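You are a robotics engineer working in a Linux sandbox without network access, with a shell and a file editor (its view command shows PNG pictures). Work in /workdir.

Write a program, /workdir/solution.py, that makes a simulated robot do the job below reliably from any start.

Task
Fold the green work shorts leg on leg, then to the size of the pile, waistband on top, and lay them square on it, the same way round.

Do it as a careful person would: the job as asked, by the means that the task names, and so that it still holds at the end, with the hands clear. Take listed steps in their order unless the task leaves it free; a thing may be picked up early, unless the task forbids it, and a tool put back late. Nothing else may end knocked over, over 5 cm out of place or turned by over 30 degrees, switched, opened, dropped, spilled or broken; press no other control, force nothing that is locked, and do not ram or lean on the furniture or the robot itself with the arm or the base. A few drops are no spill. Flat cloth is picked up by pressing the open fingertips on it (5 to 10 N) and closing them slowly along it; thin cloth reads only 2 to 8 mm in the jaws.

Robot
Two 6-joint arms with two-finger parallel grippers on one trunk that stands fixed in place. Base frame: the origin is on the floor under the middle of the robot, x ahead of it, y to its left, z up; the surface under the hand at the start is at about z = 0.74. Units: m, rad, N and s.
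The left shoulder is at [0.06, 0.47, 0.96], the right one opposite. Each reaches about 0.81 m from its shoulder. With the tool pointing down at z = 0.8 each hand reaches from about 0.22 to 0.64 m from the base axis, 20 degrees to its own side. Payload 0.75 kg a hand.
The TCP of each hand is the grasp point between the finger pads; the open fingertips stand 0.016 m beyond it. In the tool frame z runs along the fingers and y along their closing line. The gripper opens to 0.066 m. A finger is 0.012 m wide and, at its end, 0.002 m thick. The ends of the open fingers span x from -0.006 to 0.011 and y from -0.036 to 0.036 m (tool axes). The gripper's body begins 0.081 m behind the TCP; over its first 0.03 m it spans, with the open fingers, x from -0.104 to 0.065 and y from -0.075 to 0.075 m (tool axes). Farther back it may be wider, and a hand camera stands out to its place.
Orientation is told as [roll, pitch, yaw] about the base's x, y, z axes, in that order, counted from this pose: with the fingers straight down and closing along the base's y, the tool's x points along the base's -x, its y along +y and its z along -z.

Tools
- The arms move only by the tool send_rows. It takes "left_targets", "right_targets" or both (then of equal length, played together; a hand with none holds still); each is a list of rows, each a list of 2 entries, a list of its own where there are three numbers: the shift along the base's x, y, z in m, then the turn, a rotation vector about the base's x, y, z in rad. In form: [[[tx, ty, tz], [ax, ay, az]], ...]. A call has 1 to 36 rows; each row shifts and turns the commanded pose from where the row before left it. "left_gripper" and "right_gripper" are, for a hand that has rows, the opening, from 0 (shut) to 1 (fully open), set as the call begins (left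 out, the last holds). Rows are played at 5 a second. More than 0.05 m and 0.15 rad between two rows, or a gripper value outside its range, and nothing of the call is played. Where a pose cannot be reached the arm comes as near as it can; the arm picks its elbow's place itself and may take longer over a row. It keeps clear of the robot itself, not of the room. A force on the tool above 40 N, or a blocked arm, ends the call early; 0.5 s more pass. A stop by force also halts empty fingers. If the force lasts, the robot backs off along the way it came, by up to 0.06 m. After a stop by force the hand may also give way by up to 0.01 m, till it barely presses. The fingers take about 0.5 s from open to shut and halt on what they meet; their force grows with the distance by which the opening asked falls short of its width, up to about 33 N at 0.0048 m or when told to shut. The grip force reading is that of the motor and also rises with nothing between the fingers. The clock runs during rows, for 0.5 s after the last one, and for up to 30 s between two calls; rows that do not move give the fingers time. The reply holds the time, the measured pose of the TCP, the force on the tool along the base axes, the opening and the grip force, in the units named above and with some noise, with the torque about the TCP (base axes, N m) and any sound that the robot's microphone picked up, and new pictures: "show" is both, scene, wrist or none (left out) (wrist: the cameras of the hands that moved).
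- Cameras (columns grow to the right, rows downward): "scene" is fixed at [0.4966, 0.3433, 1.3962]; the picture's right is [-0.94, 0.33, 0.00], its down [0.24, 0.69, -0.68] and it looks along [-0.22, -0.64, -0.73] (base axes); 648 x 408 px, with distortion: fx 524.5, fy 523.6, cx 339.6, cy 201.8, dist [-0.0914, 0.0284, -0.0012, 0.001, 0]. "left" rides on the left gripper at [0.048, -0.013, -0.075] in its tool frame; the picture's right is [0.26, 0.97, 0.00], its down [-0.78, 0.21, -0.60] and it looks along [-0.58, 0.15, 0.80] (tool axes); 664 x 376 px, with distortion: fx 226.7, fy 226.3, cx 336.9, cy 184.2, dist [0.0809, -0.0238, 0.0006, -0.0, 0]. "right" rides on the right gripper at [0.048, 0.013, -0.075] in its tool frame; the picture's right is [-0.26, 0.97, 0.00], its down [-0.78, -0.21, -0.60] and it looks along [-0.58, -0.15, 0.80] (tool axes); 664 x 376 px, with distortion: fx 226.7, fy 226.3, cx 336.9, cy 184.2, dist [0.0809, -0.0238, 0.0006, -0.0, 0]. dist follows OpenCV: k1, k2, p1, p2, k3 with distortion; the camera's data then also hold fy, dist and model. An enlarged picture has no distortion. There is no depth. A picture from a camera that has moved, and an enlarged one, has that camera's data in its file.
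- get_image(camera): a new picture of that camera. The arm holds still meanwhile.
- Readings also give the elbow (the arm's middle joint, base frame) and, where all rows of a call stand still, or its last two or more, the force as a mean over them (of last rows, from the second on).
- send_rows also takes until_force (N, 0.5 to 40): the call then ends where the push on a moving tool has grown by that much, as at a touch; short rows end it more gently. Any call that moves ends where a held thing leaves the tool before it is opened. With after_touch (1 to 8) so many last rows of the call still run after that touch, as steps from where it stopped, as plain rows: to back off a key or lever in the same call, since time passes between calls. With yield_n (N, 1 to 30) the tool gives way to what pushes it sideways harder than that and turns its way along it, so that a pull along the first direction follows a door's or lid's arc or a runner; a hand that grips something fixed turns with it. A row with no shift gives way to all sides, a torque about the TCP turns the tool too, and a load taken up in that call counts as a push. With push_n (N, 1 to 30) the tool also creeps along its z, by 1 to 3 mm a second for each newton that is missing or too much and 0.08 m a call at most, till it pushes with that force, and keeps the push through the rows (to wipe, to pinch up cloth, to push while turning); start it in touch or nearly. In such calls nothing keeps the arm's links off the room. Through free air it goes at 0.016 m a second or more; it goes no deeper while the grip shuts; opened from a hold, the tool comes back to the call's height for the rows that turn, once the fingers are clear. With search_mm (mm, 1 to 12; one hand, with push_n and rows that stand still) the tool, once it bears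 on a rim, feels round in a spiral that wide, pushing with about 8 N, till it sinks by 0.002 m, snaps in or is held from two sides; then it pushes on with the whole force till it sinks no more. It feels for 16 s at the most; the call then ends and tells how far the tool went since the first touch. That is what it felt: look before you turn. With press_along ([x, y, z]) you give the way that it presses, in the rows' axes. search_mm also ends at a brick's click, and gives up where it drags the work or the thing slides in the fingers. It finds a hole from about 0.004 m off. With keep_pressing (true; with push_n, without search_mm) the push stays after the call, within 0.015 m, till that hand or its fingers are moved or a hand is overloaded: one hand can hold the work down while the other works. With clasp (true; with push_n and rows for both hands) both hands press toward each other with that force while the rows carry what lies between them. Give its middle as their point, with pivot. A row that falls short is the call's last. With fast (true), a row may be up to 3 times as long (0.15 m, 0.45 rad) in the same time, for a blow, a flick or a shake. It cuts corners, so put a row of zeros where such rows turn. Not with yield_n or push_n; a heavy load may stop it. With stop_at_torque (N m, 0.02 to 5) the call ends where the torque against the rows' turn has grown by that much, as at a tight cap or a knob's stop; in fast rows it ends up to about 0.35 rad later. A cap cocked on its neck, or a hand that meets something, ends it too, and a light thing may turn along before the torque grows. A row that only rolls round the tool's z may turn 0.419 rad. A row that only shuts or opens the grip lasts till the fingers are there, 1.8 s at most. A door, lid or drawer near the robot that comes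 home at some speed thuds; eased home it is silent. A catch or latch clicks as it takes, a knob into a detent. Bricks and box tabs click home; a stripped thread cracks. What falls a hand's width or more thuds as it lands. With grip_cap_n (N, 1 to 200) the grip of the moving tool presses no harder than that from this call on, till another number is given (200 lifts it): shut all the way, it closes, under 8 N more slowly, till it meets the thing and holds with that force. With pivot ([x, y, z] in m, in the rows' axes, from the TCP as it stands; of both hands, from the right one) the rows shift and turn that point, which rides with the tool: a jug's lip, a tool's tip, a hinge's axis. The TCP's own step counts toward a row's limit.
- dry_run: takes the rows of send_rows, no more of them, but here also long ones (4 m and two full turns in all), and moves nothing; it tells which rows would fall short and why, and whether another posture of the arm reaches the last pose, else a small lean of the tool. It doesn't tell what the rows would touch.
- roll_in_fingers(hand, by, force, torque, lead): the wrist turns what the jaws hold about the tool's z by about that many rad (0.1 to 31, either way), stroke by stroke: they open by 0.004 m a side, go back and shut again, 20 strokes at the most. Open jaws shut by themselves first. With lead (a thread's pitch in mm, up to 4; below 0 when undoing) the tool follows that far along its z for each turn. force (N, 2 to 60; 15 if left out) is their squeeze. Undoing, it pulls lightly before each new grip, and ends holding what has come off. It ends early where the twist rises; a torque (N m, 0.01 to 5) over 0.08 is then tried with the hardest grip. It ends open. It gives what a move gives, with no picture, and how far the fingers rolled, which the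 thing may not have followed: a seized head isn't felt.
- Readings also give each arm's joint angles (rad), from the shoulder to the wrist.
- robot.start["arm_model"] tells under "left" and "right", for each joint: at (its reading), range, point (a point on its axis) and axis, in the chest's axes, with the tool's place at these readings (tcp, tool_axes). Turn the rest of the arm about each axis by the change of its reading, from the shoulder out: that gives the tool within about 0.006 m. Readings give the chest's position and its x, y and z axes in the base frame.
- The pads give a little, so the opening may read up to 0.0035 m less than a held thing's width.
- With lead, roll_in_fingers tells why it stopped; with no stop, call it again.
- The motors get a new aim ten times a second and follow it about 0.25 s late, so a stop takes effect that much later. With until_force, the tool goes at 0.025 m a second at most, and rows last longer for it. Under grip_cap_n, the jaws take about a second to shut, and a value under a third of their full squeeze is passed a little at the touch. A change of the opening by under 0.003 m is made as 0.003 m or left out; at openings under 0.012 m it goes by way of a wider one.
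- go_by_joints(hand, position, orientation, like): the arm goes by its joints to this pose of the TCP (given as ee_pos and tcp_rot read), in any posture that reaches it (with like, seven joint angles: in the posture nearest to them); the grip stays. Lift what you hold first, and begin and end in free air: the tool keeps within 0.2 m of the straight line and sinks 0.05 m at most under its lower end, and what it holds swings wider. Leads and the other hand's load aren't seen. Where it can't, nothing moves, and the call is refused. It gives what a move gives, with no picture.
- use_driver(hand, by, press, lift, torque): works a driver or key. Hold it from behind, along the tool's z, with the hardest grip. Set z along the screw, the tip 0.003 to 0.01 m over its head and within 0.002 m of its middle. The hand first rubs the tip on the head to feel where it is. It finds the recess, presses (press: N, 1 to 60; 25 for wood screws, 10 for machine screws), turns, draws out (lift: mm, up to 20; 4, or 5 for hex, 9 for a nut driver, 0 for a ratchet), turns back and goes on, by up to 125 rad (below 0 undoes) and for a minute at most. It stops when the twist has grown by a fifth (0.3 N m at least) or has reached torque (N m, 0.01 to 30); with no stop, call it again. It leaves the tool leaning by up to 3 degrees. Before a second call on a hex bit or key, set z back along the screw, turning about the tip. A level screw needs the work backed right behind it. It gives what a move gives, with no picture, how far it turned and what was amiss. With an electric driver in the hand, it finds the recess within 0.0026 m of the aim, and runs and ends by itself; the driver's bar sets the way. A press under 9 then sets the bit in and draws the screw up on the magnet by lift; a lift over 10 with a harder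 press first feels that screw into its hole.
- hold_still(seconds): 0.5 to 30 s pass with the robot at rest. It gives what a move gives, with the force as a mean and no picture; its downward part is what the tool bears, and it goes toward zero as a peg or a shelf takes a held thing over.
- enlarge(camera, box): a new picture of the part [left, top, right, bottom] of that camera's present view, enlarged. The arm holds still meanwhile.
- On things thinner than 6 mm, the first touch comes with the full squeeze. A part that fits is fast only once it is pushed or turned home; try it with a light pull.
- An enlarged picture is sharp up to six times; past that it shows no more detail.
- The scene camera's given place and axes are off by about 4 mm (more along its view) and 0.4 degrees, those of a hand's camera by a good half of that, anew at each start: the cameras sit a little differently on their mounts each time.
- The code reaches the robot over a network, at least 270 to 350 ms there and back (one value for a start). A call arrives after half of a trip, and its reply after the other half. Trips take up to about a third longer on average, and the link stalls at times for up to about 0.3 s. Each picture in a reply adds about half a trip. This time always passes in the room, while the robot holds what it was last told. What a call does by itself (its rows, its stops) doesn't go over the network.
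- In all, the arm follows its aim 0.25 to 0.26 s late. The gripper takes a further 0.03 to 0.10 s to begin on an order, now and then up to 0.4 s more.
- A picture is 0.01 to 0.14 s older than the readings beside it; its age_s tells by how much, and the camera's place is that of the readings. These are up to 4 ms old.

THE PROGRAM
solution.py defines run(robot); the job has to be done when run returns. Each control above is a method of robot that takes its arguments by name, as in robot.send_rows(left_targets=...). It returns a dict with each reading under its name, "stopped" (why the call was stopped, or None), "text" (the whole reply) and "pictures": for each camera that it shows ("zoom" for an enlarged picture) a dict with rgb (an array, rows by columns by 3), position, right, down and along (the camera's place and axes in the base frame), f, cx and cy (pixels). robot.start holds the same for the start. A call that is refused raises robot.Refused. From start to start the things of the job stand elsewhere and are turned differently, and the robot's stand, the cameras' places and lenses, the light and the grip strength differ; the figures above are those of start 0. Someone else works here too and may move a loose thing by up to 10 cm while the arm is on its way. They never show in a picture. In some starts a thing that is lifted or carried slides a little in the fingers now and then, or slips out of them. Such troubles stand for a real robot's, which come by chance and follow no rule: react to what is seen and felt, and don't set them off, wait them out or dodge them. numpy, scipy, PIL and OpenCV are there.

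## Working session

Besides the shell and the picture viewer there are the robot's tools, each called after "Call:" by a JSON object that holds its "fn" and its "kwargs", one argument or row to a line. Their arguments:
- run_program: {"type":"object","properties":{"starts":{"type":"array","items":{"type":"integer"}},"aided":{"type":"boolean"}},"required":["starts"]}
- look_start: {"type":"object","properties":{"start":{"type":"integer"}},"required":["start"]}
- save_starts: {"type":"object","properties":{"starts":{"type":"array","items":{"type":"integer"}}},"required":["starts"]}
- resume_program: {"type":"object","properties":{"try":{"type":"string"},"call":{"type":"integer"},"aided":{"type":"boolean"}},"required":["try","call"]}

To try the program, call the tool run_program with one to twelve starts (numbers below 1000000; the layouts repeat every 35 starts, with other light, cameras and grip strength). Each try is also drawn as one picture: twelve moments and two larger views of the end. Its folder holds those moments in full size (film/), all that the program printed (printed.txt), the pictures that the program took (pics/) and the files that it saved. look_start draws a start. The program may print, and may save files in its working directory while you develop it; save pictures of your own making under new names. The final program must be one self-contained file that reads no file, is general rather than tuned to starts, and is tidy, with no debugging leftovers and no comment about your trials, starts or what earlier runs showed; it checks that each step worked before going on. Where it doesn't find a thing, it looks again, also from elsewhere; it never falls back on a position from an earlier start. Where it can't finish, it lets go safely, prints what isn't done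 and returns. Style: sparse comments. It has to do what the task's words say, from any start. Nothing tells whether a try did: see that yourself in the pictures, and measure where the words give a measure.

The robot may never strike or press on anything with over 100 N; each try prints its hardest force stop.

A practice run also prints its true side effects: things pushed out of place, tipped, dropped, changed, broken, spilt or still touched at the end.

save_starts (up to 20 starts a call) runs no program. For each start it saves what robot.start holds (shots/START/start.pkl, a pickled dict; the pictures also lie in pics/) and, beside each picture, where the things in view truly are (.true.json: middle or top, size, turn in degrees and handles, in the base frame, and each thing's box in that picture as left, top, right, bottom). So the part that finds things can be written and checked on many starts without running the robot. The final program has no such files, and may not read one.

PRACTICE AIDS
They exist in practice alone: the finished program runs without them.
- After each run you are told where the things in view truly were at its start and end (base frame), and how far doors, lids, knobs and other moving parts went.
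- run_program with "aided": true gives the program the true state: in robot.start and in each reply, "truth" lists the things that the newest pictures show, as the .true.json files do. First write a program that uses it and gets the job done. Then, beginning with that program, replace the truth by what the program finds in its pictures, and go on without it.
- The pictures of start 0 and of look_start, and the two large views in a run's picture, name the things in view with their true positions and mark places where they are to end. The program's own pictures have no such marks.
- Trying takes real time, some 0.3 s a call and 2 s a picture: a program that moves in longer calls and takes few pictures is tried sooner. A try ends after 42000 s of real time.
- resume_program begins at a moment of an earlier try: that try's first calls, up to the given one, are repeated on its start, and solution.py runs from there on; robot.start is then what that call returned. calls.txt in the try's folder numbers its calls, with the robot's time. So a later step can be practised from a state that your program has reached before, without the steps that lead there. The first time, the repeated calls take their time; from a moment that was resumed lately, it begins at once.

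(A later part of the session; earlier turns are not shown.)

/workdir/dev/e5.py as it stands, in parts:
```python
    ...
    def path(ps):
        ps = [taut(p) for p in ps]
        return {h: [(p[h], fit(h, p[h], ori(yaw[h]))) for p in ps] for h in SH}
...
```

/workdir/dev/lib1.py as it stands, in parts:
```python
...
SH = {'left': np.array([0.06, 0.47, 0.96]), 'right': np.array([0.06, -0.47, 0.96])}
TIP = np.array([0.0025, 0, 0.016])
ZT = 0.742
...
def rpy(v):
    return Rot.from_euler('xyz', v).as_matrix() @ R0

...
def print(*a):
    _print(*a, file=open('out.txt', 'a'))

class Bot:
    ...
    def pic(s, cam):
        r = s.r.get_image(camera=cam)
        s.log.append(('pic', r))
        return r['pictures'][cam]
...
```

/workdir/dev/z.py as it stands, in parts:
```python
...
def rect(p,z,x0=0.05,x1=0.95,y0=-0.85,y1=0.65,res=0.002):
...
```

Call:
{"fn": "run_program", "kwargs": {
  "starts": [316,246,1,106],
  "aided": true
}}

```text
start 316: the program ran to its end; ended at 25 s after 11 calls; force stops 0; side effects: ws shorts is still touched; picture: runs/009_start316/film.png
truly, at the start (base frame, m): green work shorts middle [0.468, 0.079, 0.743], its own corners (two of the hem, then the upper outer ends) [[0.223, 0.39, 0.746], [0.238, -0.244, 0.746], [0.714, -0.114, 0.747], [0.704, 0.279, 0.751]], the middle of its top edge [0.71, 0.085, 0.742], 100% lying open; folded work shorts middle [0.356, -0.491, 0.764], turned -82.0 degrees; folded work shorts middle [0.338, -0.49, 0.748], turned -84.0 degrees
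truly, at the end (base frame, m): green work shorts middle [0.457, 0.161, 0.744], its own corners (two of the hem, then the upper outer ends) [[0.12, 0.036, 0.742], [0.686, -0.141, 0.742], [0.68, 0.353, 0.748], [0.328, 0.397, 0.742]], the middle of its top edge [0.49, 0.392, 0.742], 90% lying open

start 246: the program ran to its end; ended at 19 s after 7 calls; force stops 1, the hardest at 40 N; side effects: ws shorts is still touched; picture: runs/009_start246/film.png
truly, at the start (base frame, m): green work shorts middle [0.468, 0.079, 0.743], its own corners (two of the hem, then the upper outer ends) [[0.223, 0.39, 0.746], [0.238, -0.244, 0.746], [0.714, -0.113, 0.747], [0.704, 0.279, 0.751]], the middle of its top edge [0.71, 0.085, 0.742], 100% lying open; folded work shorts middle [0.356, -0.491, 0.764], turned -82.0 degrees
truly, at the end (base frame, m): green work shorts middle [0.486, 0.126, 0.745], its own corners (two of the hem, then the upper outer ends) [[0.686, 0.421, 0.742], [0.129, 0.217, 0.744], [0.344, -0.095, 0.741], [0.707, -0.061, 0.751]], the middle of its top edge [0.519, -0.085, 0.742], 85% lying open; folded work shorts middle [0.338, -0.49, 0.748], turned -84.0 degrees; folded work shorts middle [0.356, -0.491, 0.764], turned -82.0 degrees

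start 1: the program ran to its end; ended at 38 s after 14 calls; force stops 0; side effects: none; picture: runs/009_start1/film.png
truly, at the start (base frame, m): green work shorts middle [0.468, 0.079, 0.743], its own corners (two of the hem, then the upper outer ends) [[0.223, 0.39, 0.746], [0.238, -0.244, 0.746], [0.714, -0.114, 0.747], [0.704, 0.279, 0.751]], the middle of its top edge [0.71, 0.085, 0.742], 100% lying open; folded work shorts middle [0.356, -0.491, 0.764], turned -82.0 degrees
truly, at the end (base frame, m): green work shorts middle [0.478, 0.092, 0.754], its own corners (two of the hem, then the upper outer ends) [[0.356, -0.024, 0.742], [0.482, -0.138, 0.742], [0.605, 0.261, 0.761], [0.589, 0.286, 0.745]], the middle of its top edge [0.424, 0.334, 0.754], 38% lying open; folded work shorts middle [0.356, -0.491, 0.764], turned -82.0 degrees; folded work shorts middle [0.338, -0.49, 0.748], turned -84.0 degrees

start 106: the program ran to its end; ended at 33 s after 14 calls; force stops 0; side effects: none; picture: runs/009_start106/film.png
truly, at the start (base frame, m): green work shorts middle [0.468, 0.079, 0.743], its own corners (two of the hem, then the upper outer ends) [[0.223, 0.39, 0.746], [0.238, -0.244, 0.746], [0.714, -0.114, 0.747], [0.704, 0.279, 0.751]], the middle of its top edge [0.71, 0.085, 0.742], 100% lying open; folded work shorts middle [0.356, -0.491, 0.764], turned -82.0 degrees
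truly, at the end (base frame, m): green work shorts middle [0.467, 0.083, 0.75], its own corners (two of the hem, then the upper outer ends) [[0.36, -0.042, 0.741], [0.561, -0.176, 0.742], [0.603, 0.252, 0.754], [0.592, 0.288, 0.748]], the middle of its top edge [0.423, 0.332, 0.755], 41% lying open; folded work shorts middle [0.356, -0.491, 0.764], turned -82.0 degrees; folded work shorts middle [0.338, -0.49, 0.748], turned -84.0 degrees
```

```bash
cd /workdir; for s in 316 246 1 106; do grep '^\[' runs/009_start$s/out.txt | tr '\n' ' '; echo; done
```

```text
[1 above] t=2.5 wall=7  [2 press] t=4.6 wall=65  [3 slide] t=7.0 wall=195  [4 up] t=8.2 wall=266  [5 above] t=10.8 wall=277  [6 press] t=12.7 wall=312  [7 slide] t=15.4 wall=406  [8 up] t=16.8 wall=446  [9 above] t=19.2 wall=454 stopped in row 8 (right hand): the arm was blocked (arm near the robot's body); the commanded pose is now the measured one [10 press] t=22.4 wall=507  [11 shut] t=25.0 wall=608  
[1 above] t=2.4 wall=7  [2 press] t=4.3 wall=69  [3 slide] t=8.6 wall=301  [4 up] t=9.9 wall=354  [5 above] t=12.9 wall=387 stopped in row 10 (left hand): the arm was blocked (arm near the robot's body); the commanded pose is now the measured one [6 press] t=16.1 wall=418 stopped in row 10 (left hand): the force on the tool passed its limit at 40 N (the readings are from after the stop) (hand on the robot's body); the commanded pose is now the measured one [7 shut] t=18.4 wall=479  
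[1 above] t=2.1 wall=6  [2 press] t=4.0 wall=61  [3 slide] t=6.7 wall=214  [4 up] t=8.0 wall=281  [0.6035 0.1737] [23. 15. -1.] [0.4005 0.0889] [23. 27.  1.] [5 above] t=10.7 wall=297  [6 press] t=12.9 wall=342  [7 shut] t=19.3 wall=588  [8 lift] t=21.7 wall=688  [9 lift] t=25.0 wall=798  [10 lay] t=27.6 wall=870  [11 lay] t=30.0 wall=932  [12 open] t=32.7 wall=991  [13 off] t=34.2 wall=1017  [14 away] t=37.7 wall=1031  
[1 above] t=2.3 wall=7  [2 press] t=4.2 wall=58  [3 slide] t=7.0 wall=214  [4 up] t=8.2 wall=279  [0.5989 0.1806] [24. 12. -1.] [0.348  0.0681] [24.  9.  0.] [5 above] t=10.9 wall=307  [6 press] t=13.0 wall=351  [7 shut] t=16.0 wall=457  [8 lift] t=18.1 wall=538  [9 lift] t=21.1 wall=653  [10 lay] t=23.7 wall=749  [11 lay] t=26.2 wall=831  [12 open] t=27.9 wall=880  [13 off] t=29.4 wall=910  [14 away] t=32.8 wall=922  
```

View /workdir/runs/009_start1/film.png

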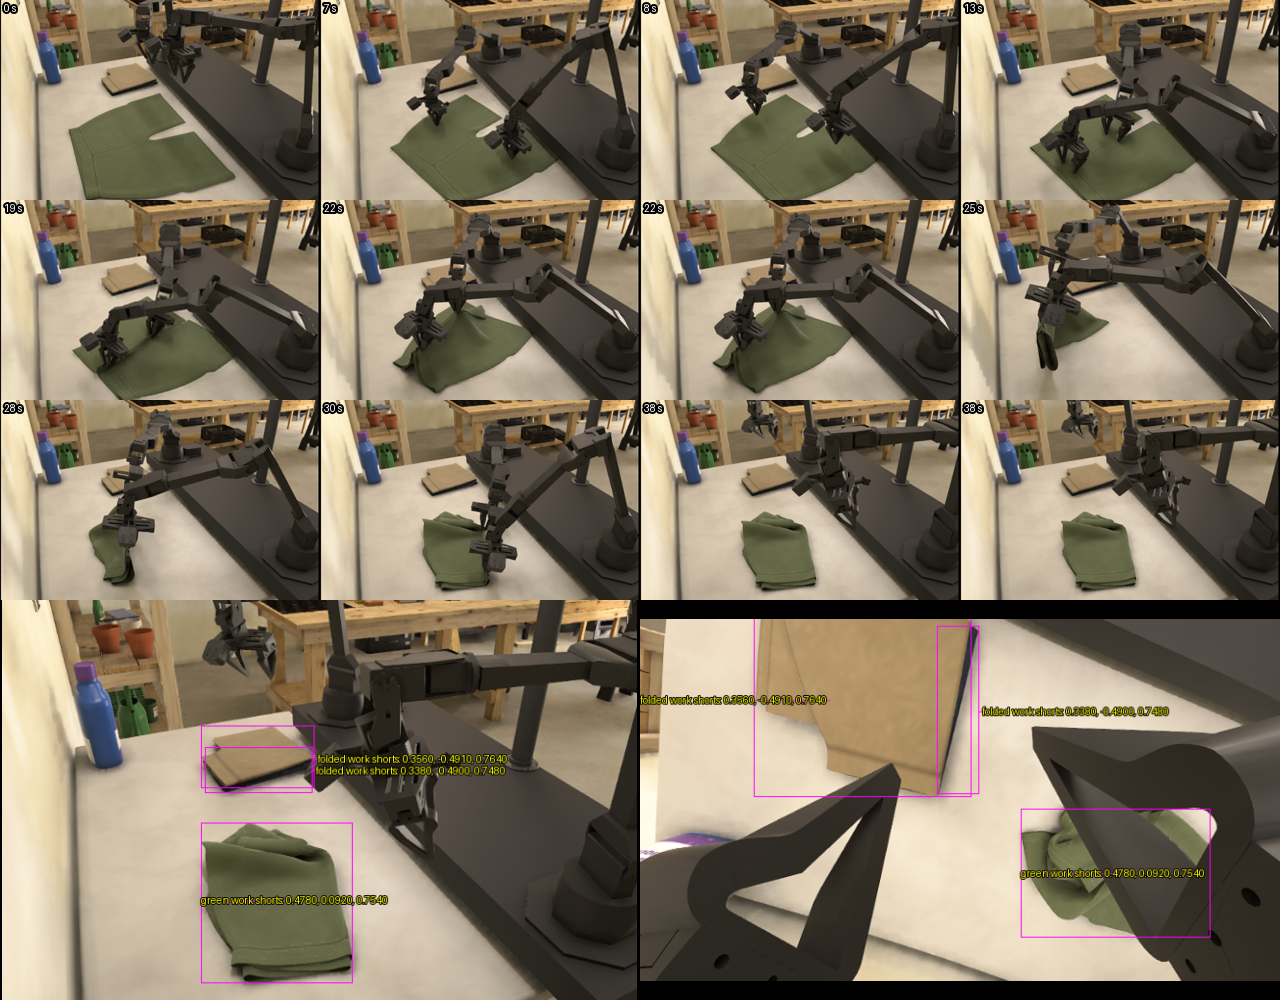

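View /workdir/runs/009_start106/film.png

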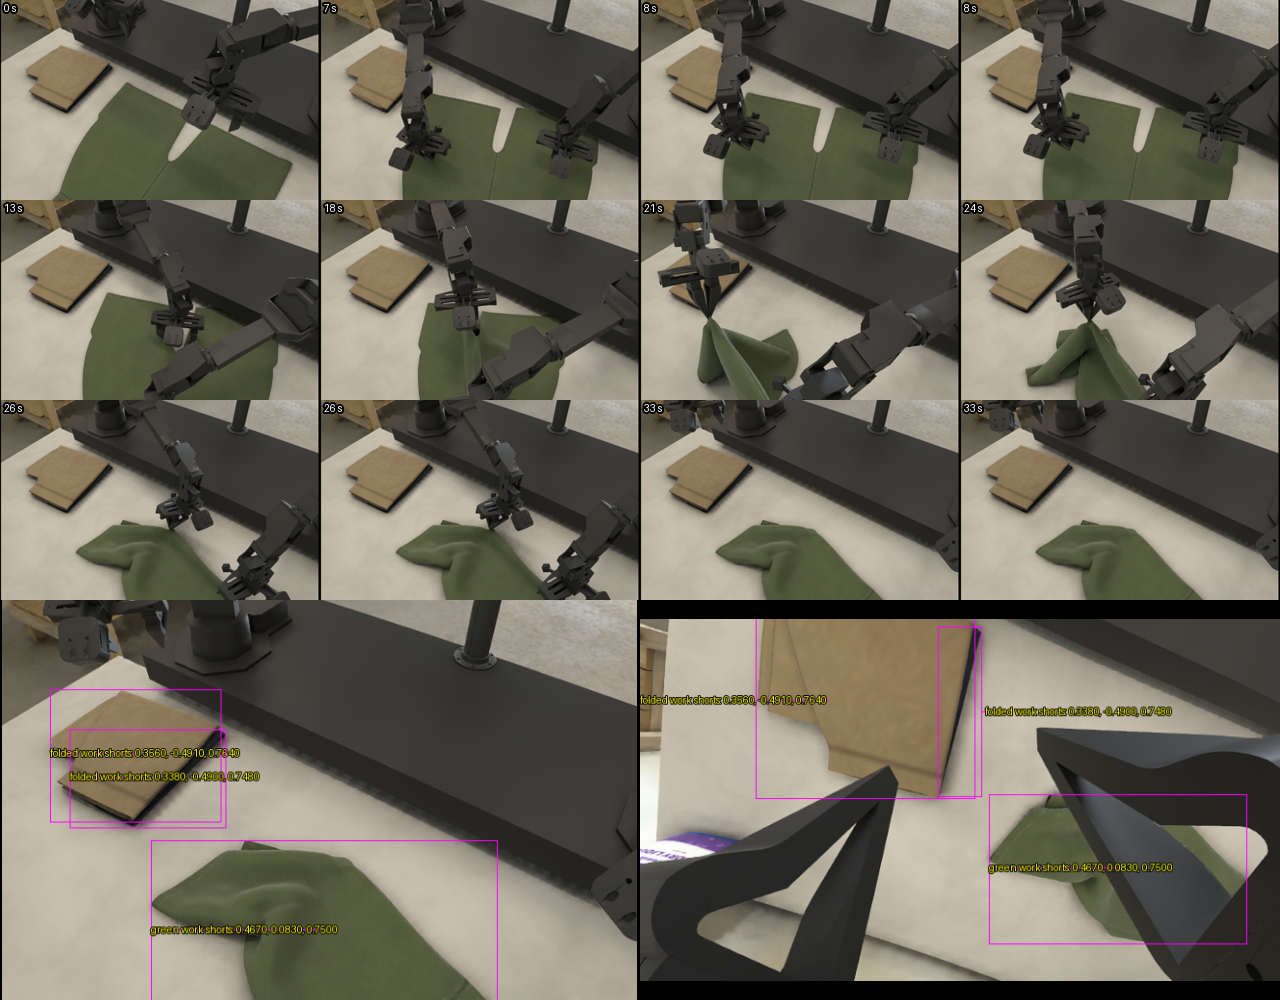

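View /workdir/runs/009_start316/film.png

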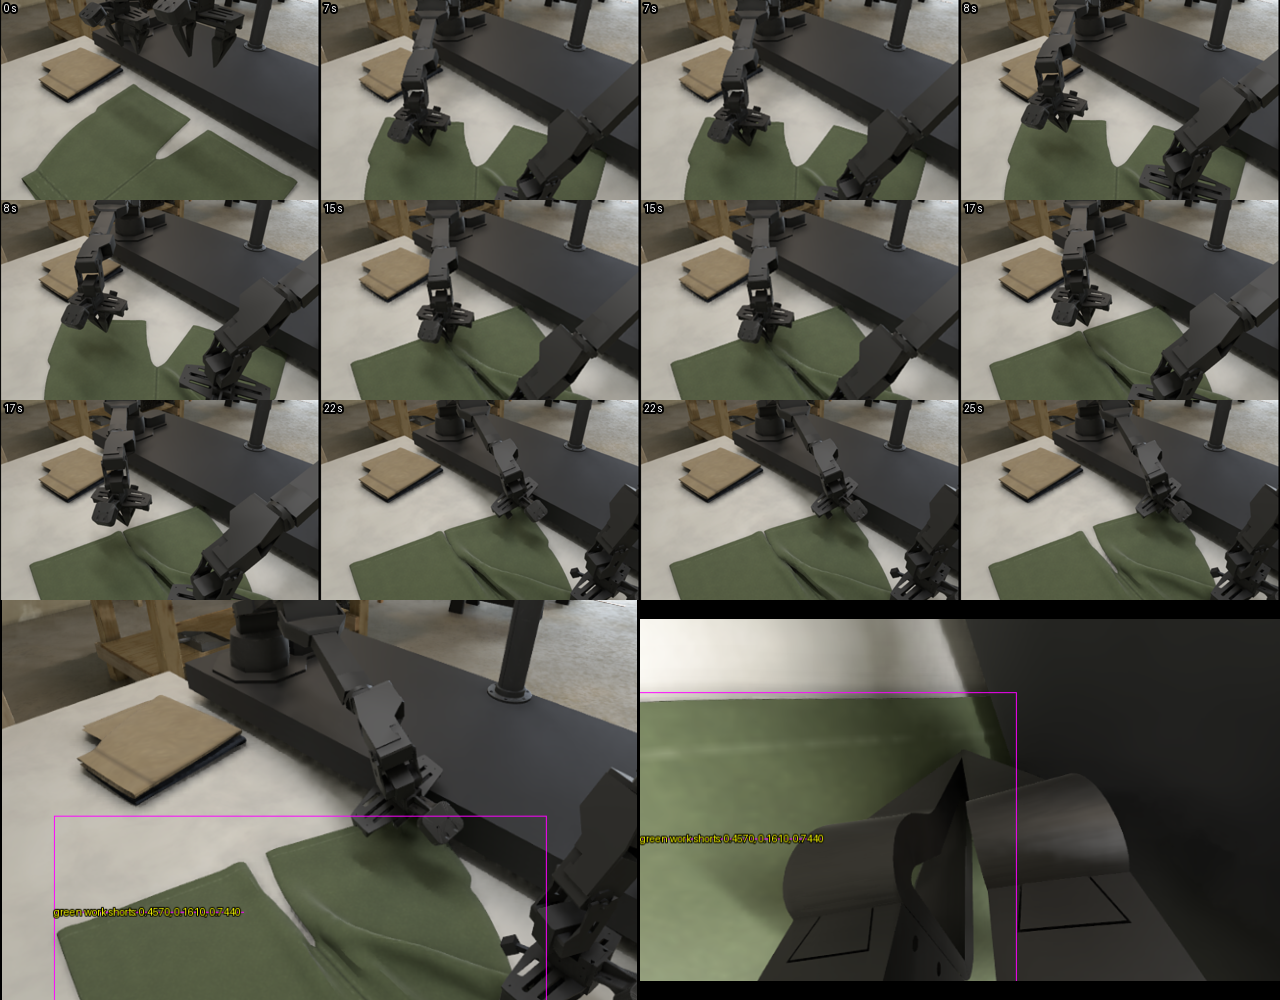

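View /workdir/runs/009_start246/film.png

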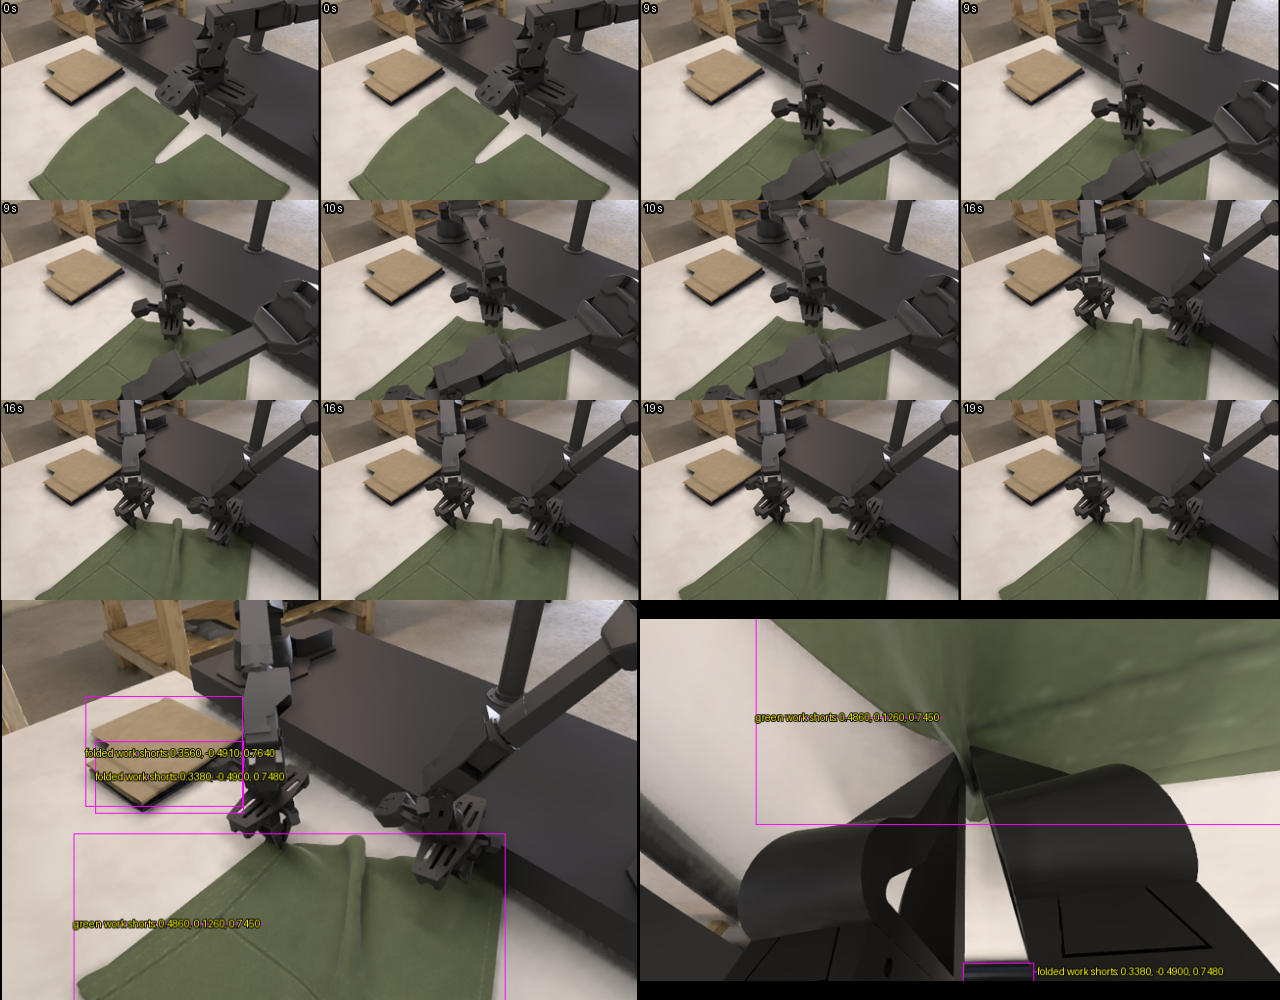

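```bash
cd /workdir && cat > /tmp/t4.py <<'E'
import pickle,sys,numpy as np
exec(open('dev/lib1.py').read()); print=_print
for run in ['008_start1','008_start316','009_start1','009_start106','009_start316','009_start246']:
    L=pickle.load(open(f'runs/{run}/log.pkl','rb'))
    k=[i for i,(t,r) in enumerate(L) if t=='shut']
    print(run)
    for i in range(k[0]-2,k[-1]+1):
        t,r=L[i]
        s=f'{t:6s}{r["t"]:5.1f}'
        for h in SH:
            R=rpy(r[h+'_tcp_rot']); roll=np.degrees(np.arcsin(R[2,1]))
            s+=f' | z {(r[h+"_ee_pos"]+R@TIP)[2]:.4f} roll {roll:5.1f} Fz {r[h+"_ft_force"][2]:5.1f} Tx {np.dot(r[h+"_wrist_torque"],R[:,0]):5.2f} w {r[h+"_width"]:.4f} g {r[h+"_grasp_force"]:4.1f}'
        print(s)
L=pickle.load(open(f'runs/009_start1/log.pkl','rb')); print(L[6][1]['text'])
E
python3 /tmp/t4.py; cat runs/009_start1/calls.txt | cut -c1-200; grep "T \[" runs/009_start316/out.txt | cut -c1-170
```

```text
008_start1
above  17.4 | z 0.7692 roll  -0.8 Fz   3.8 Tx -0.23 w 0.0660 g  0.1 | z 0.7739 roll   2.9 Fz   3.4 Tx  0.24 w 0.0660 g  0.0
press  19.6 | z 0.7451 roll  -1.4 Fz  11.6 Tx -0.25 w 0.0660 g  0.0 | z 0.7399 roll   3.4 Fz  13.3 Tx  0.77 w 0.0660 g  0.0
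shut   22.7 | z 0.7453 roll  -1.8 Fz   8.0 Tx -0.06 w 0.0049 g 19.7 | z 0.7384 roll   3.4 Fz  12.0 Tx  0.22 w 0.0000 g 18.2
008_start316
above  16.9 | z 0.7658 roll  -0.3 Fz   3.4 Tx -0.22 w 0.0661 g  0.0 | z 0.7764 roll   3.2 Fz   3.4 Tx  0.22 w 0.0661 g  0.0
press  19.2 | z 0.7447 roll  -1.2 Fz  10.2 Tx -0.15 w 0.0661 g  0.0 | z 0.7399 roll   3.7 Fz  14.3 Tx  0.78 w 0.0661 g  0.0
shut   21.6 | z 0.7447 roll  -1.3 Fz   9.9 Tx -0.30 w 0.0380 g  1.8 | z 0.7396 roll   4.4 Fz  11.1 Tx  0.42 w 0.0401 g  0.1
shut   23.1 | z 0.7447 roll  -1.4 Fz   9.4 Tx -0.27 w 0.0164 g  1.7 | z 0.7388 roll   4.4 Fz  13.3 Tx  0.56 w 0.0180 g  1.4
shut   24.7 | z 0.7448 roll  -1.5 Fz  10.2 Tx -0.29 w 0.0049 g 29.9 | z 0.7385 roll   4.4 Fz  10.4 Tx -0.07 w 0.0000 g 25.4
009_start1
above  10.7 | z 0.7711 roll  -1.0 Fz   2.8 Tx -0.16 w 0.0658 g  0.0 | z 0.7753 roll   1.2 Fz   4.9 Tx  0.14 w 0.0658 g  0.1
press  12.9 | z 0.7435 roll  -1.7 Fz  11.8 Tx -0.37 w 0.0658 g  0.3 | z 0.7459 roll   1.3 Fz  12.9 Tx  0.46 w 0.0660 g  0.2
shut   19.3 | z 0.7435 roll  -1.9 Fz  10.3 Tx -0.19 w 0.0065 g 14.7 | z 0.7459 roll   1.9 Fz  11.2 Tx  0.21 w 0.0057 g 24.9
009_start106
above  10.9 | z 0.7673 roll  -0.1 Fz   2.3 Tx -0.17 w 0.0661 g  0.1 | z 0.7757 roll   0.9 Fz   3.6 Tx  0.13 w 0.0661 g  0.0
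press  13.0 | z 0.7433 roll  -1.1 Fz   9.8 Tx -0.18 w 0.0658 g  0.2 | z 0.7414 roll   1.3 Fz  11.7 Tx  0.61 w 0.0661 g  0.0
shut   16.0 | z 0.7434 roll  -1.3 Fz   9.4 Tx -0.28 w 0.0046 g 31.3 | z 0.7410 roll   1.1 Fz  10.5 Tx -0.15 w 0.0018 g 30.5
009_start316
above  19.2 | z 0.8187 roll   1.3 Fz   0.6 Tx  0.26 w 0.0529 g  0.0 | z 0.8060 roll  13.2 Fz   1.1 Tx -0.12 w 0.0529 g  0.0
press  22.4 | z 0.7425 roll  -0.3 Fz   9.0 Tx  0.11 w 0.0529 g  0.1 | z 0.7444 roll  17.0 Fz  11.7 Tx  0.16 w 0.0517 g  0.0
shut   25.0 | z 0.7428 roll  -0.4 Fz   9.8 Tx  0.18 w 0.0067 g 18.6 | z 0.7364 roll  17.5 Fz   4.4 Tx  0.14 w 0.0000 g 25.2
009_start246
above  12.9 | z 0.8162 roll -13.6 Fz   2.8 Tx  0.22 w 0.0527 g  0.1 | z 0.8064 roll  -0.5 Fz   1.6 Tx -0.25 w 0.0530 g  0.1
press  16.1 | z 0.7572 roll -14.5 Fz  -2.7 Tx  0.25 w 0.0517 g  0.0 | z 0.7411 roll   1.1 Fz   2.5 Tx -0.35 w 0.0530 g  0.0
shut   18.4 | z 0.7579 roll -14.9 Fz   1.2 Tx  0.05 w 0.0000 g 25.9 | z 0.7433 roll   0.8 Fz   1.5 Tx -0.17 w 0.0041 g 32.9
t: 19.3
left_ee_pos: [0.6074, 0.1707, 0.7595]
left_tcp_rot: [-0.035, -0.29, 0.394]
left_ft_force: [7.8, -6.2, 10.3]
left_mean force: [6.54, -4.85, 10.36]
left_wrist_torque: [0.1, 0.27, 0.02]
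left_width: 0.0065
left_grasp_force: 14.7
left_joint angles: [0.569, 1.124, 0.0, 0.733, -0.241, 1.1, 1.047]
left_elbow: [0.31, 0.3101, 1.0359]
right_ee_pos: [0.3997, 0.0892, 0.7612]
right_tcp_rot: [0.038, -0.496, 0.387]
right_ft_force: [-2.5, -3.8, 11.2]
right_mean force: [-1.4, -3.96, 11.36]
right_wrist_torque: [-0.19, -0.04, -0.08]
right_width: 0.0057
right_grasp_force: 24.9
right_joint angles: [1.112, 1.105, 0.0, 0.824, -0.393, 0.845, 0.922]
right_elbow: [0.1901, -0.206, 1.042]
left joints allow a turn about the tool's z of: [4.014, -1.92]
right joints allow a turn about the tool's z of: [2.094, -3.84]
chest position: [-0.0003, 0.0, 0.9602]
chest axes: [[1.0, 0.0, 0.0004], [0.0, 1.0, 0.0001], [-0.0004, -0.0001, 1.0]]
1 2.1 s send_rows
2 4.0 s send_rows
3 6.7 s send_rows
4 8.0 s send_rows
5 10.7 s send_rows
6 12.9 s send_rows
7 19.3 s send_rows
8 21.7 s send_rows
9 25.0 s send_rows
10 27.6 s send_rows
11 30.0 s send_rows
12 32.7 s send_rows
13 34.2 s send_rows
14 37.7 s send_rows
    T [0.486, 0.147, 0.743] [[0.148, 0.329, 0.745], [0.522, -0.254, 0.742], [0.779, 0.151, 0.745], [0.513, 0.437, 0.748]] neck [0.645, 0.297, 0.742] top 0.769 open 0.93 
    T [0.47, 0.159, 0.745] [[0.152, 0.019, 0.744], [0.682, -0.143, 0.742], [0.69, 0.35, 0.745], [0.316, 0.405, 0.747]] neck [0.498, 0.395, 0.742] top 0.778 open 0.88 
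    T [0.469, 0.16, 0.744] [[0.152, 0.025, 0.744], [0.682, -0.143, 0.742], [0.69, 0.35, 0.745], [0.317, 0.404, 0.742]] neck [0.498, 0.395, 0.742] top 0.778 open 0.88 
```

```bash
cd /workdir && python3 - <<'E'
import cv2,numpy as np,glob
ims=[]
for s in [0,3,5,8,12,17,21,26,30,33]:
    row=[cv2.resize(cv2.imread(glob.glob(f'shots/{s}/pics/*_{c}.png')[0]),(332,188),interpolation=cv2.INTER_AREA) for c in ('scene','left','right')]
    ims.append(np.hstack(row))
cv2.imwrite('dev/o.png',np.vstack([np.hstack(ims[i:i+2]) for i in range(0,10,2)]))
E
cat dev/e3.py | head -40; grep -E '^\[' runs/007_start1/printed.txt | cut -c1-40 | tr '\n' ' '
```

```text
import re
def run(robot):
    b = Bot(robot)
    v = variant(robot, [1, 316, 106, 211])
    try:
        if v == 1:
            b.go(left=P((0.4, 0.45), 1.0, ori(0)), right=P((0.42, -0.2), 0.95, ori(0)))
            first = True
            for y in (0.0, -0.35, -0.5, -0.62):
                for z in (0.74, 0.78):
                    for yaw, pit, rol in ((0,0,0),(0,-20,0),(0,20,0),(0,45,0),(45,0,0),(45,25,0),(90,0,0),(90,40,0),(-90,0,0),(0,0,30)):
                        if (y == 0) != (z == 0.74): continue
                        R = ori(D(yaw), D(pit), D(rol))
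                        p0, R0_ = b.cmd['right']; p1 = P((0.42, y), z, R)[0]
                        rv = Rot.from_matrix(R @ R0_.T).as_rotvec()
                        rows = [[((p1 - p0)/2).tolist(), (rv/2).tolist()]]*2 + [[[-0.008, 0, 0], [0, 0, 0]]] * 33
                        r = robot.dry_run(right_targets=rows)
                        if first: print(r['text']); first = False
                        m = re.search(r'row (\d+)[^;]*', r['text'])
                        print(y, z, yaw, pit, rol, 'x=%.3f' % (0.42 - 0.008 * (int(m.group(1)) - 2)) if m else None, r['text'][:200].replace('\n', ' '))
            for yaw in (0, 90):
                b.go(left=P((0.4, 0.2), 0.9, ori(D(yaw))), right=P((0.4, -0.2), 0.9, ori(D(yaw))))
                r = robot.dry_run(left_targets=[[[0, -0.005, 0], [0, 0, 0]]] * 35, right_targets=[[[0, 0.005, 0], [0, 0, 0]]] * 35)
                print(yaw, r['text'][:400])
        b.go(left=P((0.35, 0.5), 1.15, ori(0)), right=P((0.35, -0.5), 1.15, ori(0, -0.3)), show='both')
        b.go(left=P((0.35, 0.5), 1.15, ori(0)), right=P((0.42, -0.48), 1.05, ori(0, -0.5)), show='both')
        for k in [((0.42, 0.1), 1.1, (0, -20, 0)), ((0.42, 0.1), 0.95, (0, -20, 0)), ((0.42, 0.1), 0.85, (0, 0, 0)), ((0.30, 0.12), 0.85, (0, 0, 0)), ((0.29, 0.13), 0.77, (0, 0, 0)), ((0.6, 0.12), 0.85, (-15, 35, 0)), ((0.65, 0.09), 0.77, (-20, 42, 0)), ((0.6, 0.28), 0.78, (0, 10, 0))]:
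            b.go(left=P(k[0], k[1], ori(*D(k[2]))), show='both')
        b.go(left=P((0.35, 0.5), 1.15, ori(0)))
        for k in [((0.42, -0.1), 1.1, (0, -20, 0)), ((0.42, -0.1), 0.95, (0, -20, 0)), ((0.42, -0.05), 0.85, (0, 0, 0)), ((0.30, 0.0), 0.85, (0, 0, 0)), ((0.28, 0.04), 0.77, (0, 0, 0)), ((0.45, -0.2), 0.78, (0, 0, 0)), ((0.45, -0.3), 1.05, (90, -20, 0)), ((0.4, -0.6), 0.85, (90, 0, 0))]:
            b.go(right=P(k[0], k[1], ori(*D(k[2]))), show='both')
    finally:
        b.save()
[1 go] t=2.3 wall=6 stop=None [2 go] t=19.4 wall=70 stop=None [3 go] t=23.0 wall=80 stop=None [4 go] t=26.7 wall=92 stop=None [5 go] t=28.7 wall=100 stop=None [6 go] t=31.7 wall=108 stop=None [7 go] t=33.7 wall=115 stop=None [8 go] t=35.5 wall=121 stop=None [9 go] t=37.3 wall=127 stop=None [10 go] t=38.9 wall=134 stop=None [11 go] t=41.6 wall=143 stop=None [12 go] t=44.5 wall=152 stop=None [13 go] t=47.5 wall=162 stop=None [14 go] t=51.1 wall=171 stop=None [15 go] t=53.2 wall=179 stop=None [16 go] t=55.2 wall=186 stop=None [17 go] t=57.5 wall=193 stop=None [18 go] t=59.3 wall=199 stop=None [19 go] t=61.1 wall=209 stop=None [20 go] t=63.8 wall=284 stop=None [21 go] t=67.4 wall=331 stop=None [22 go] t=70.5 wall=344 stop=None 
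```

View /workdir/dev/o.png

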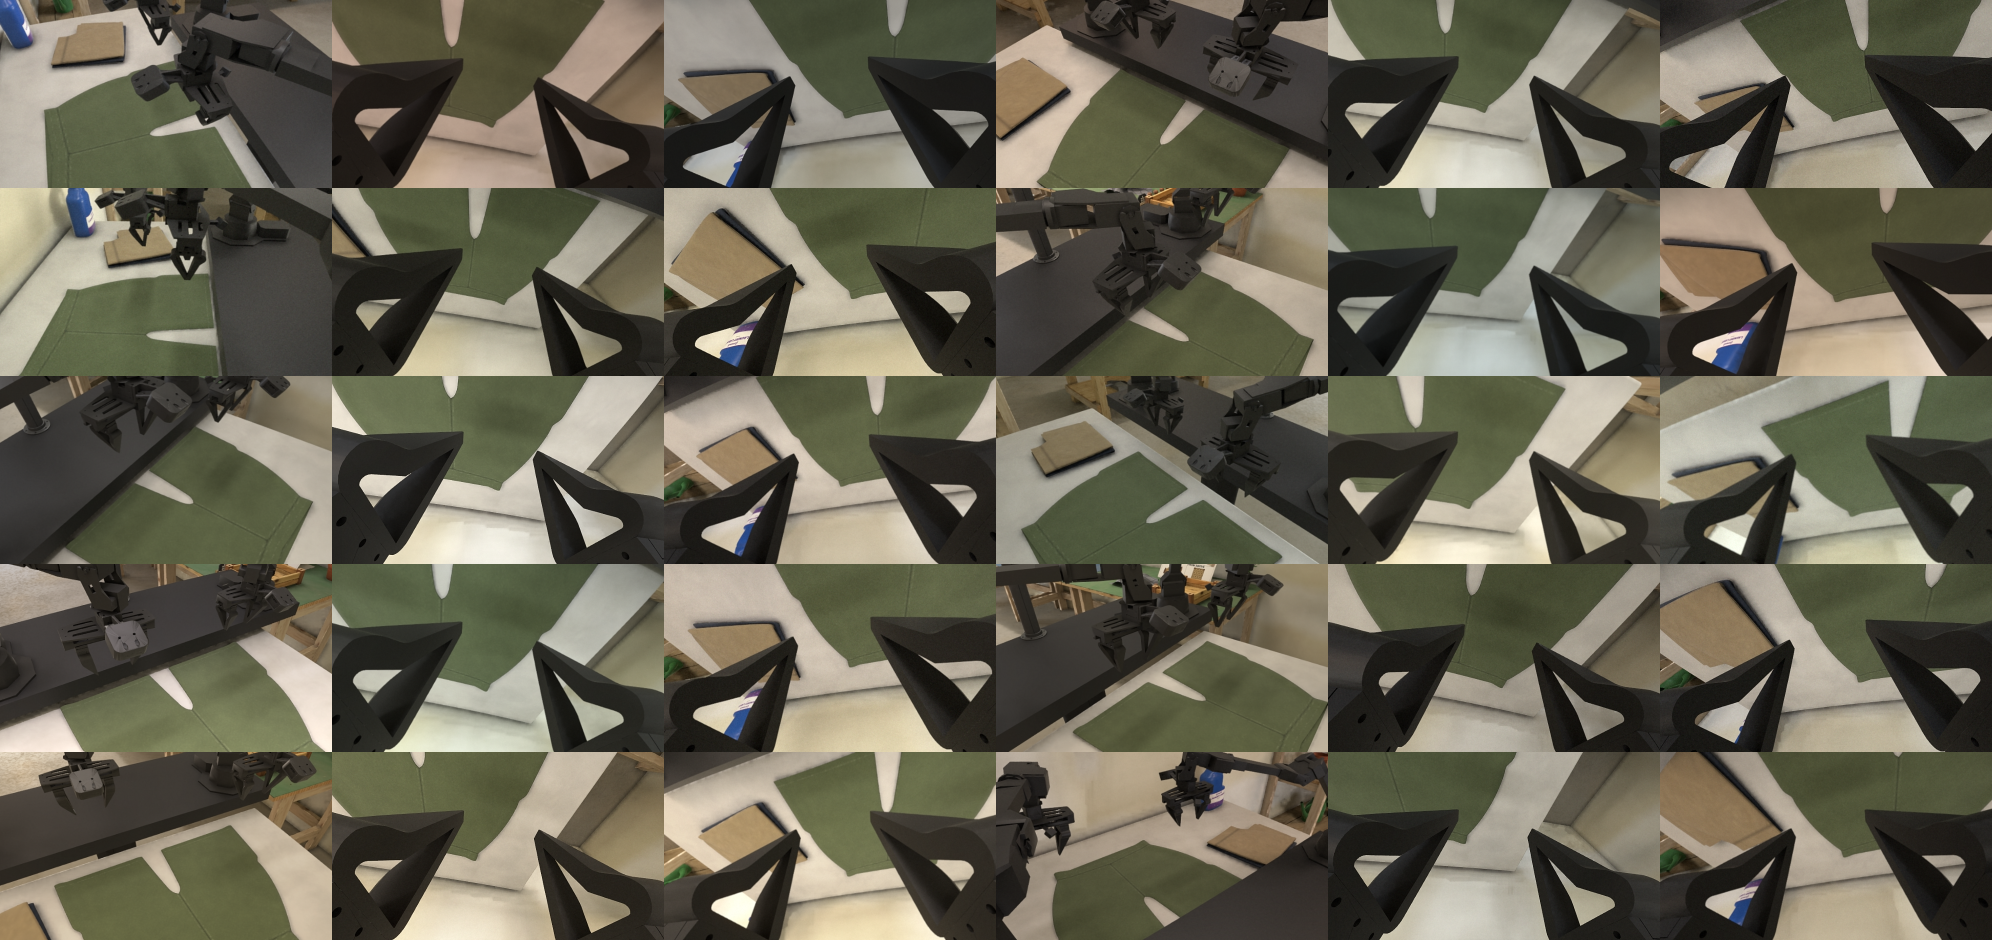

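```bash
cd /workdir && cat > /tmp/t5.py <<'E'
import pickle,json,glob,numpy as np,cv2,sys
sys.path.insert(0,'dev')
from z import rect
np.set_printoptions(precision=2,suppress=True,linewidth=200)
rows=[]
for f in sorted(glob.glob('shots/*/start.pkl'),key=lambda f:int(f.split('/')[1])):
    d=pickle.load(open(f,'rb')); s=f.split('/')[1]
    t=json.load(open(glob.glob(f'shots/{s}/pics/*scene.true.json')[0]))['things'][0]
    cx,cy=t['centre'][:2]
    for c,p in d['pictures'].items():
        im=rect(p,0.743,cx-0.15,cx+0.15,cy-0.2,cy+0.2,0.004).reshape(-1,3).astype(float); im=im[im.min(1)>0]
        L=np.log(im+2); ch=np.c_[L[:,1]-L[:,0],L[:,1]-L[:,2]]
        k=(ch[:,1]>0.25)&(im[:,1]>40)
        al=rect(p,0.743,0.22,0.78,-0.72,0.5,0.004).reshape(-1,3).astype(float); al=al[al.min(1)>0]
        th=np.percentile(al.min(1),92); w=np.median(al[al.min(1)>=th],0)
        lw=np.log(w+2); cw=np.array([lw[1]-lw[0],lw[1]-lw[2]])
        dark=im[im[:,1]<35]
        rows.append(np.r_[np.median(ch[k],0),cw,np.median(ch[k],0)-cw,np.median(im[k,1]),w[1],np.std(ch[k]-np.median(ch[k],0),0), c!='scene'])
r=np.array(rows)
for k in (0,1):
    print(np.percentile(r[r[:,-1]==k],[0,5,50,95,100],axis=0))
print({k:v for k,v in p.items() if k!='rgb'})
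E
python3 /tmp/t5.py
```

```text
[[ -0.05   0.25  -0.15  -0.03   0.07   0.21  62.   127.     0.01   0.     0.  ]
 [ -0.01   0.3   -0.11   0.05   0.09   0.24  78.5  151.95   0.01   0.01   0.  ]
 [  0.04   0.37  -0.06   0.1    0.11   0.26  92.   185.     0.01   0.02   0.  ]
 [  0.1    0.41  -0.     0.14   0.12   0.29 115.15 230.3    0.02   0.03   0.  ]
 [  0.23   0.42   0.12   0.15   0.12   0.29 126.5  255.     0.02   0.03   0.  ]]
[[ -0.04   0.28  -0.14   0.02   0.05   0.23  61.   125.     0.01   0.01   1.  ]
 [ -0.     0.32  -0.11   0.05   0.1    0.26  69.75 145.75   0.01   0.02   1.  ]
 [  0.06   0.37  -0.05   0.1    0.11   0.27  87.   177.     0.01   0.02   1.  ]
 [  0.11   0.41   0.     0.14   0.12   0.29 105.25 213.25   0.02   0.03   1.  ]
 [  0.13   0.47   0.01   0.18   0.12   0.31 126.   255.     0.03   0.04   1.  ]]
{'position': array([0.31, 0.2 , 1.12]), 'right': array([-0.25,  0.97,  0.01]), 'down': array([0.78, 0.2 , 0.59]), 'along': array([ 0.57,  0.16, -0.81]), 'f': 226.7, 'cx': 336.9, 'cy': 184.2, 'fy': 226.3, 'dist': array([ 0.08, -0.02,  0.  , -0.  ,  0.  ]), 'model': 'radial', 'age_s': 0.035}
```

```bash
cd /workdir && cat > dev/vis.py <<'E'
def lens(pic):
    return np.array([[pic['f'], 0, pic['cx']], [0, pic.get('fy', pic['f']), pic['cy']], [0, 0, 1]]), np.array(pic.get('dist', np.zeros(5)), float)

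def axes(pic):
    return np.array([pic['right'], pic['down'], pic['along']], float).T

def rays(pic, px):
    n = cv2.undistortPoints(np.asarray(px, float).reshape(-1, 1, 2), *lens(pic)).reshape(-1, 2)
    return np.c_[n, np.ones(len(n))] @ axes(pic).T

def ground(o, d, z):
    return o[:2] + d[:, :2] * ((z - o[2]) / np.minimum(d[:, 2], -1e-3))[:, None]

def project(pic, P):
    c = (np.asarray(P, float) - pic['position']) @ axes(pic)
    x, y = c[..., 0] / c[..., 2], c[..., 1] / c[..., 2]
    K, (k1, k2, p1, p2, _) = lens(pic)
    r2 = x * x + y * y
    s = 1 + k1 * r2 + k2 * r2 * r2
    px = np.stack([(x * s + 2 * p1 * x * y + p2 * (r2 + 2 * x * x)) * K[0, 0] + K[0, 2],
                   (y * s + p1 * (r2 + 2 * y * y) + 2 * p2 * x * y) * K[1, 1] + K[1, 2]], -1)
    px[(c[..., 2] < 0.01) | (r2 > 3.2)] = -99
    return px

def inside(pic, px, margin=0):
    h, w = pic['rgb'].shape[:2]
    return (px[..., 0] >= margin) & (px[..., 1] >= margin) & (px[..., 0] <= w - 1 - margin) & (px[..., 1] <= h - 1 - margin)

def sample(im, px):
    h, w = im.shape[:2]
    return im[np.clip(np.rint(px[..., 1]).astype(int), 0, h - 1), np.clip(np.rint(px[..., 0]).astype(int), 0, w - 1)]

def white(pic):
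    P = np.stack(np.meshgrid(np.arange(0.22, 0.78, 0.006), np.arange(-0.72, 0.5, 0.006), [ZT]), -1).reshape(-1, 3)
    px = project(pic, P)
    c = sample(cv2.blur(pic['rgb'], (3, 3)), px[inside(pic, px)]).astype(float)
    c = c[c.max(1) < 253] if (c.max(1) < 253).mean() > 0.5 else c
    w = np.log(np.median(c[c.min(1) >= np.percentile(c.min(1), 92)], 0) + 2)
    return w - w[1]

def colours(pic, wb):
    L = np.log(cv2.GaussianBlur(pic['rgb'].astype('f4'), (0, 0), 1.0) + 2) - wb.astype('f4')
    return L[..., 1], L[..., 1] - L[..., 0], L[..., 1] - L[..., 2]

def clean(m, k=5):
    e = cv2.getStructuringElement(cv2.MORPH_ELLIPSE, (k, k))
    return cv2.morphologyEx(cv2.morphologyEx(m.astype('u1'), cv2.MORPH_OPEN, e), cv2.MORPH_CLOSE, np.ones((3, 3), 'u1'))

def green(pic, wb):
    v, g, y = colours(pic, wb)
    return clean((g > 0.035) & (y > 0.13) & (g + 0.6 * y > 0.15) & (g < 0.3) & (v > 3.2))

def outline(pic, mask, wb, rise=0.2):
    v = colours(pic, wb)[0]
    pts, nrm = [np.zeros((0, 2))], [np.zeros((0, 2))]
    for c in cv2.findContours(mask, cv2.RETR_LIST, cv2.CHAIN_APPROX_NONE)[0]:
        c = c[:, 0].astype(float)
        if len(c) < 50: continue
        t = np.roll(c, -3, 0) - np.roll(c, 3, 0)
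        n = np.c_[-t[:, 1], t[:, 0]] / np.maximum(np.linalg.norm(t, axis=1), 1e-6)[:, None]
        k = np.arange(-5, 5.1, 0.5)
        q = (c[:, None] + k[None, :, None] * n[:, None]).astype('f4')
        prof = cv2.remap(v, q[..., 0], q[..., 1], cv2.INTER_LINEAR, borderMode=cv2.BORDER_REPLICATE)
        ok = inside(pic, c, 6) & (prof[:, -3:].mean(1) > prof[:, :3].mean(1) + rise)
        d = np.maximum(np.diff(np.exp(prof), axis=1), 0)**2 + 1e-9
        off = (d * (k[1:] - 0.25)).sum(1) / d.sum(1)
        pts.append((c + off[:, None] * n)[ok]); nrm.append(n[ok])
    return np.vstack(pts), np.vstack(nrm)
E
cat > /tmp/t6.py <<'E'
exec(open('dev/lib1.py').read()); print=_print; exec(open('dev/vis.py').read())
import glob,json
im=np.full((1100,1400,3),255,'u1'); A=[]
for f in sorted(glob.glob('shots/*/start.pkl'),key=lambda f:int(f.split('/')[1])):
    d=pickle.load(open(f,'rb')); s=f.split('/')[1]
    t=json.load(open(glob.glob(f'shots/{s}/pics/*scene.true.json')[0]))['things'][0]
    c=np.array(t['own_corners'])[:,:2]; Q=(c[0]+c[1])/2; n=c[0]-c[1]; n/=np.linalg.norm(n); a=np.array([n[1],-n[0]])
    p=d['pictures']['scene']; wb=white(p); m=green(p,wb); px,_=outline(p,m,wb)
    g=ground(p['position'],rays(p,px),0.741)-Q; sl=np.c_[g@a,g@n]
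    A.append(sl[(sl[:,0]>-0.05)&(sl[:,0]<0.53)&(abs(sl[:,1])<0.36)])
pickle.dump(A,open('/tmp/A.pkl','wb'))
from scipy.spatial import cKDTree
# align all outlines to each other
def T(p,v): c,s=np.cos(v[2]),np.sin(v[2]); return (p-[0.23,0])@np.array([[c,s],[-s,c]])*(1+v[3])+[0.23,0]+v[:2]
B=A
for it in range(4):
    V=[]
    tree=cKDTree(np.vstack(B)[::2]); allp=tree.data
    for p in A:
        v=np.zeros(4)
        for j in range(3):
            q=T(p[::3],v); nb=allp[tree.query(q,60)[1]]; m=nb.mean(1); C=np.einsum('nki,nkj->nij',nb-m[:,None],nb-m[:,None]); nn=np.linalg.eigh(C)[1][:,:,0]
            v=least_squares(lambda v:np.r_[((T(p[::3],v)-m)*nn).sum(1),v*0.2],v,loss='cauchy',f_scale=0.002).x
        V.append(v)
    V=np.array(V); V-=V.mean(0); B=[T(p,v) for p,v in zip(A,V)]; A=B
for p in B:
    for s,l in p: im[int((0.51-s)*2000) if -0.035<s<0.51 else 0,int((0.35-l)*2000) if abs(l)<0.349 else 0]=0
for s in np.arange(0,0.5,0.02): cv2.line(im,(0,int((0.51-s)*2000)),(1400,int((0.51-s)*2000)),(255,200,200) if round(s*100)%10 else (255,0,0),1)
for l in np.arange(-0.34,0.35,0.02): cv2.line(im,(int((0.35-l)*2000),0),(int((0.35-l)*2000),1100),(255,200,200) if round(l*100)%10 else (255,0,0),1)
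cv2.imwrite('dev/o.png',im); pickle.dump(B,open('/tmp/B.pkl','wb'))
E
time python3 /tmp/t6.py
```

```text
real	0m4.718s
user	0m4.500s
sys	0m0.168s
```

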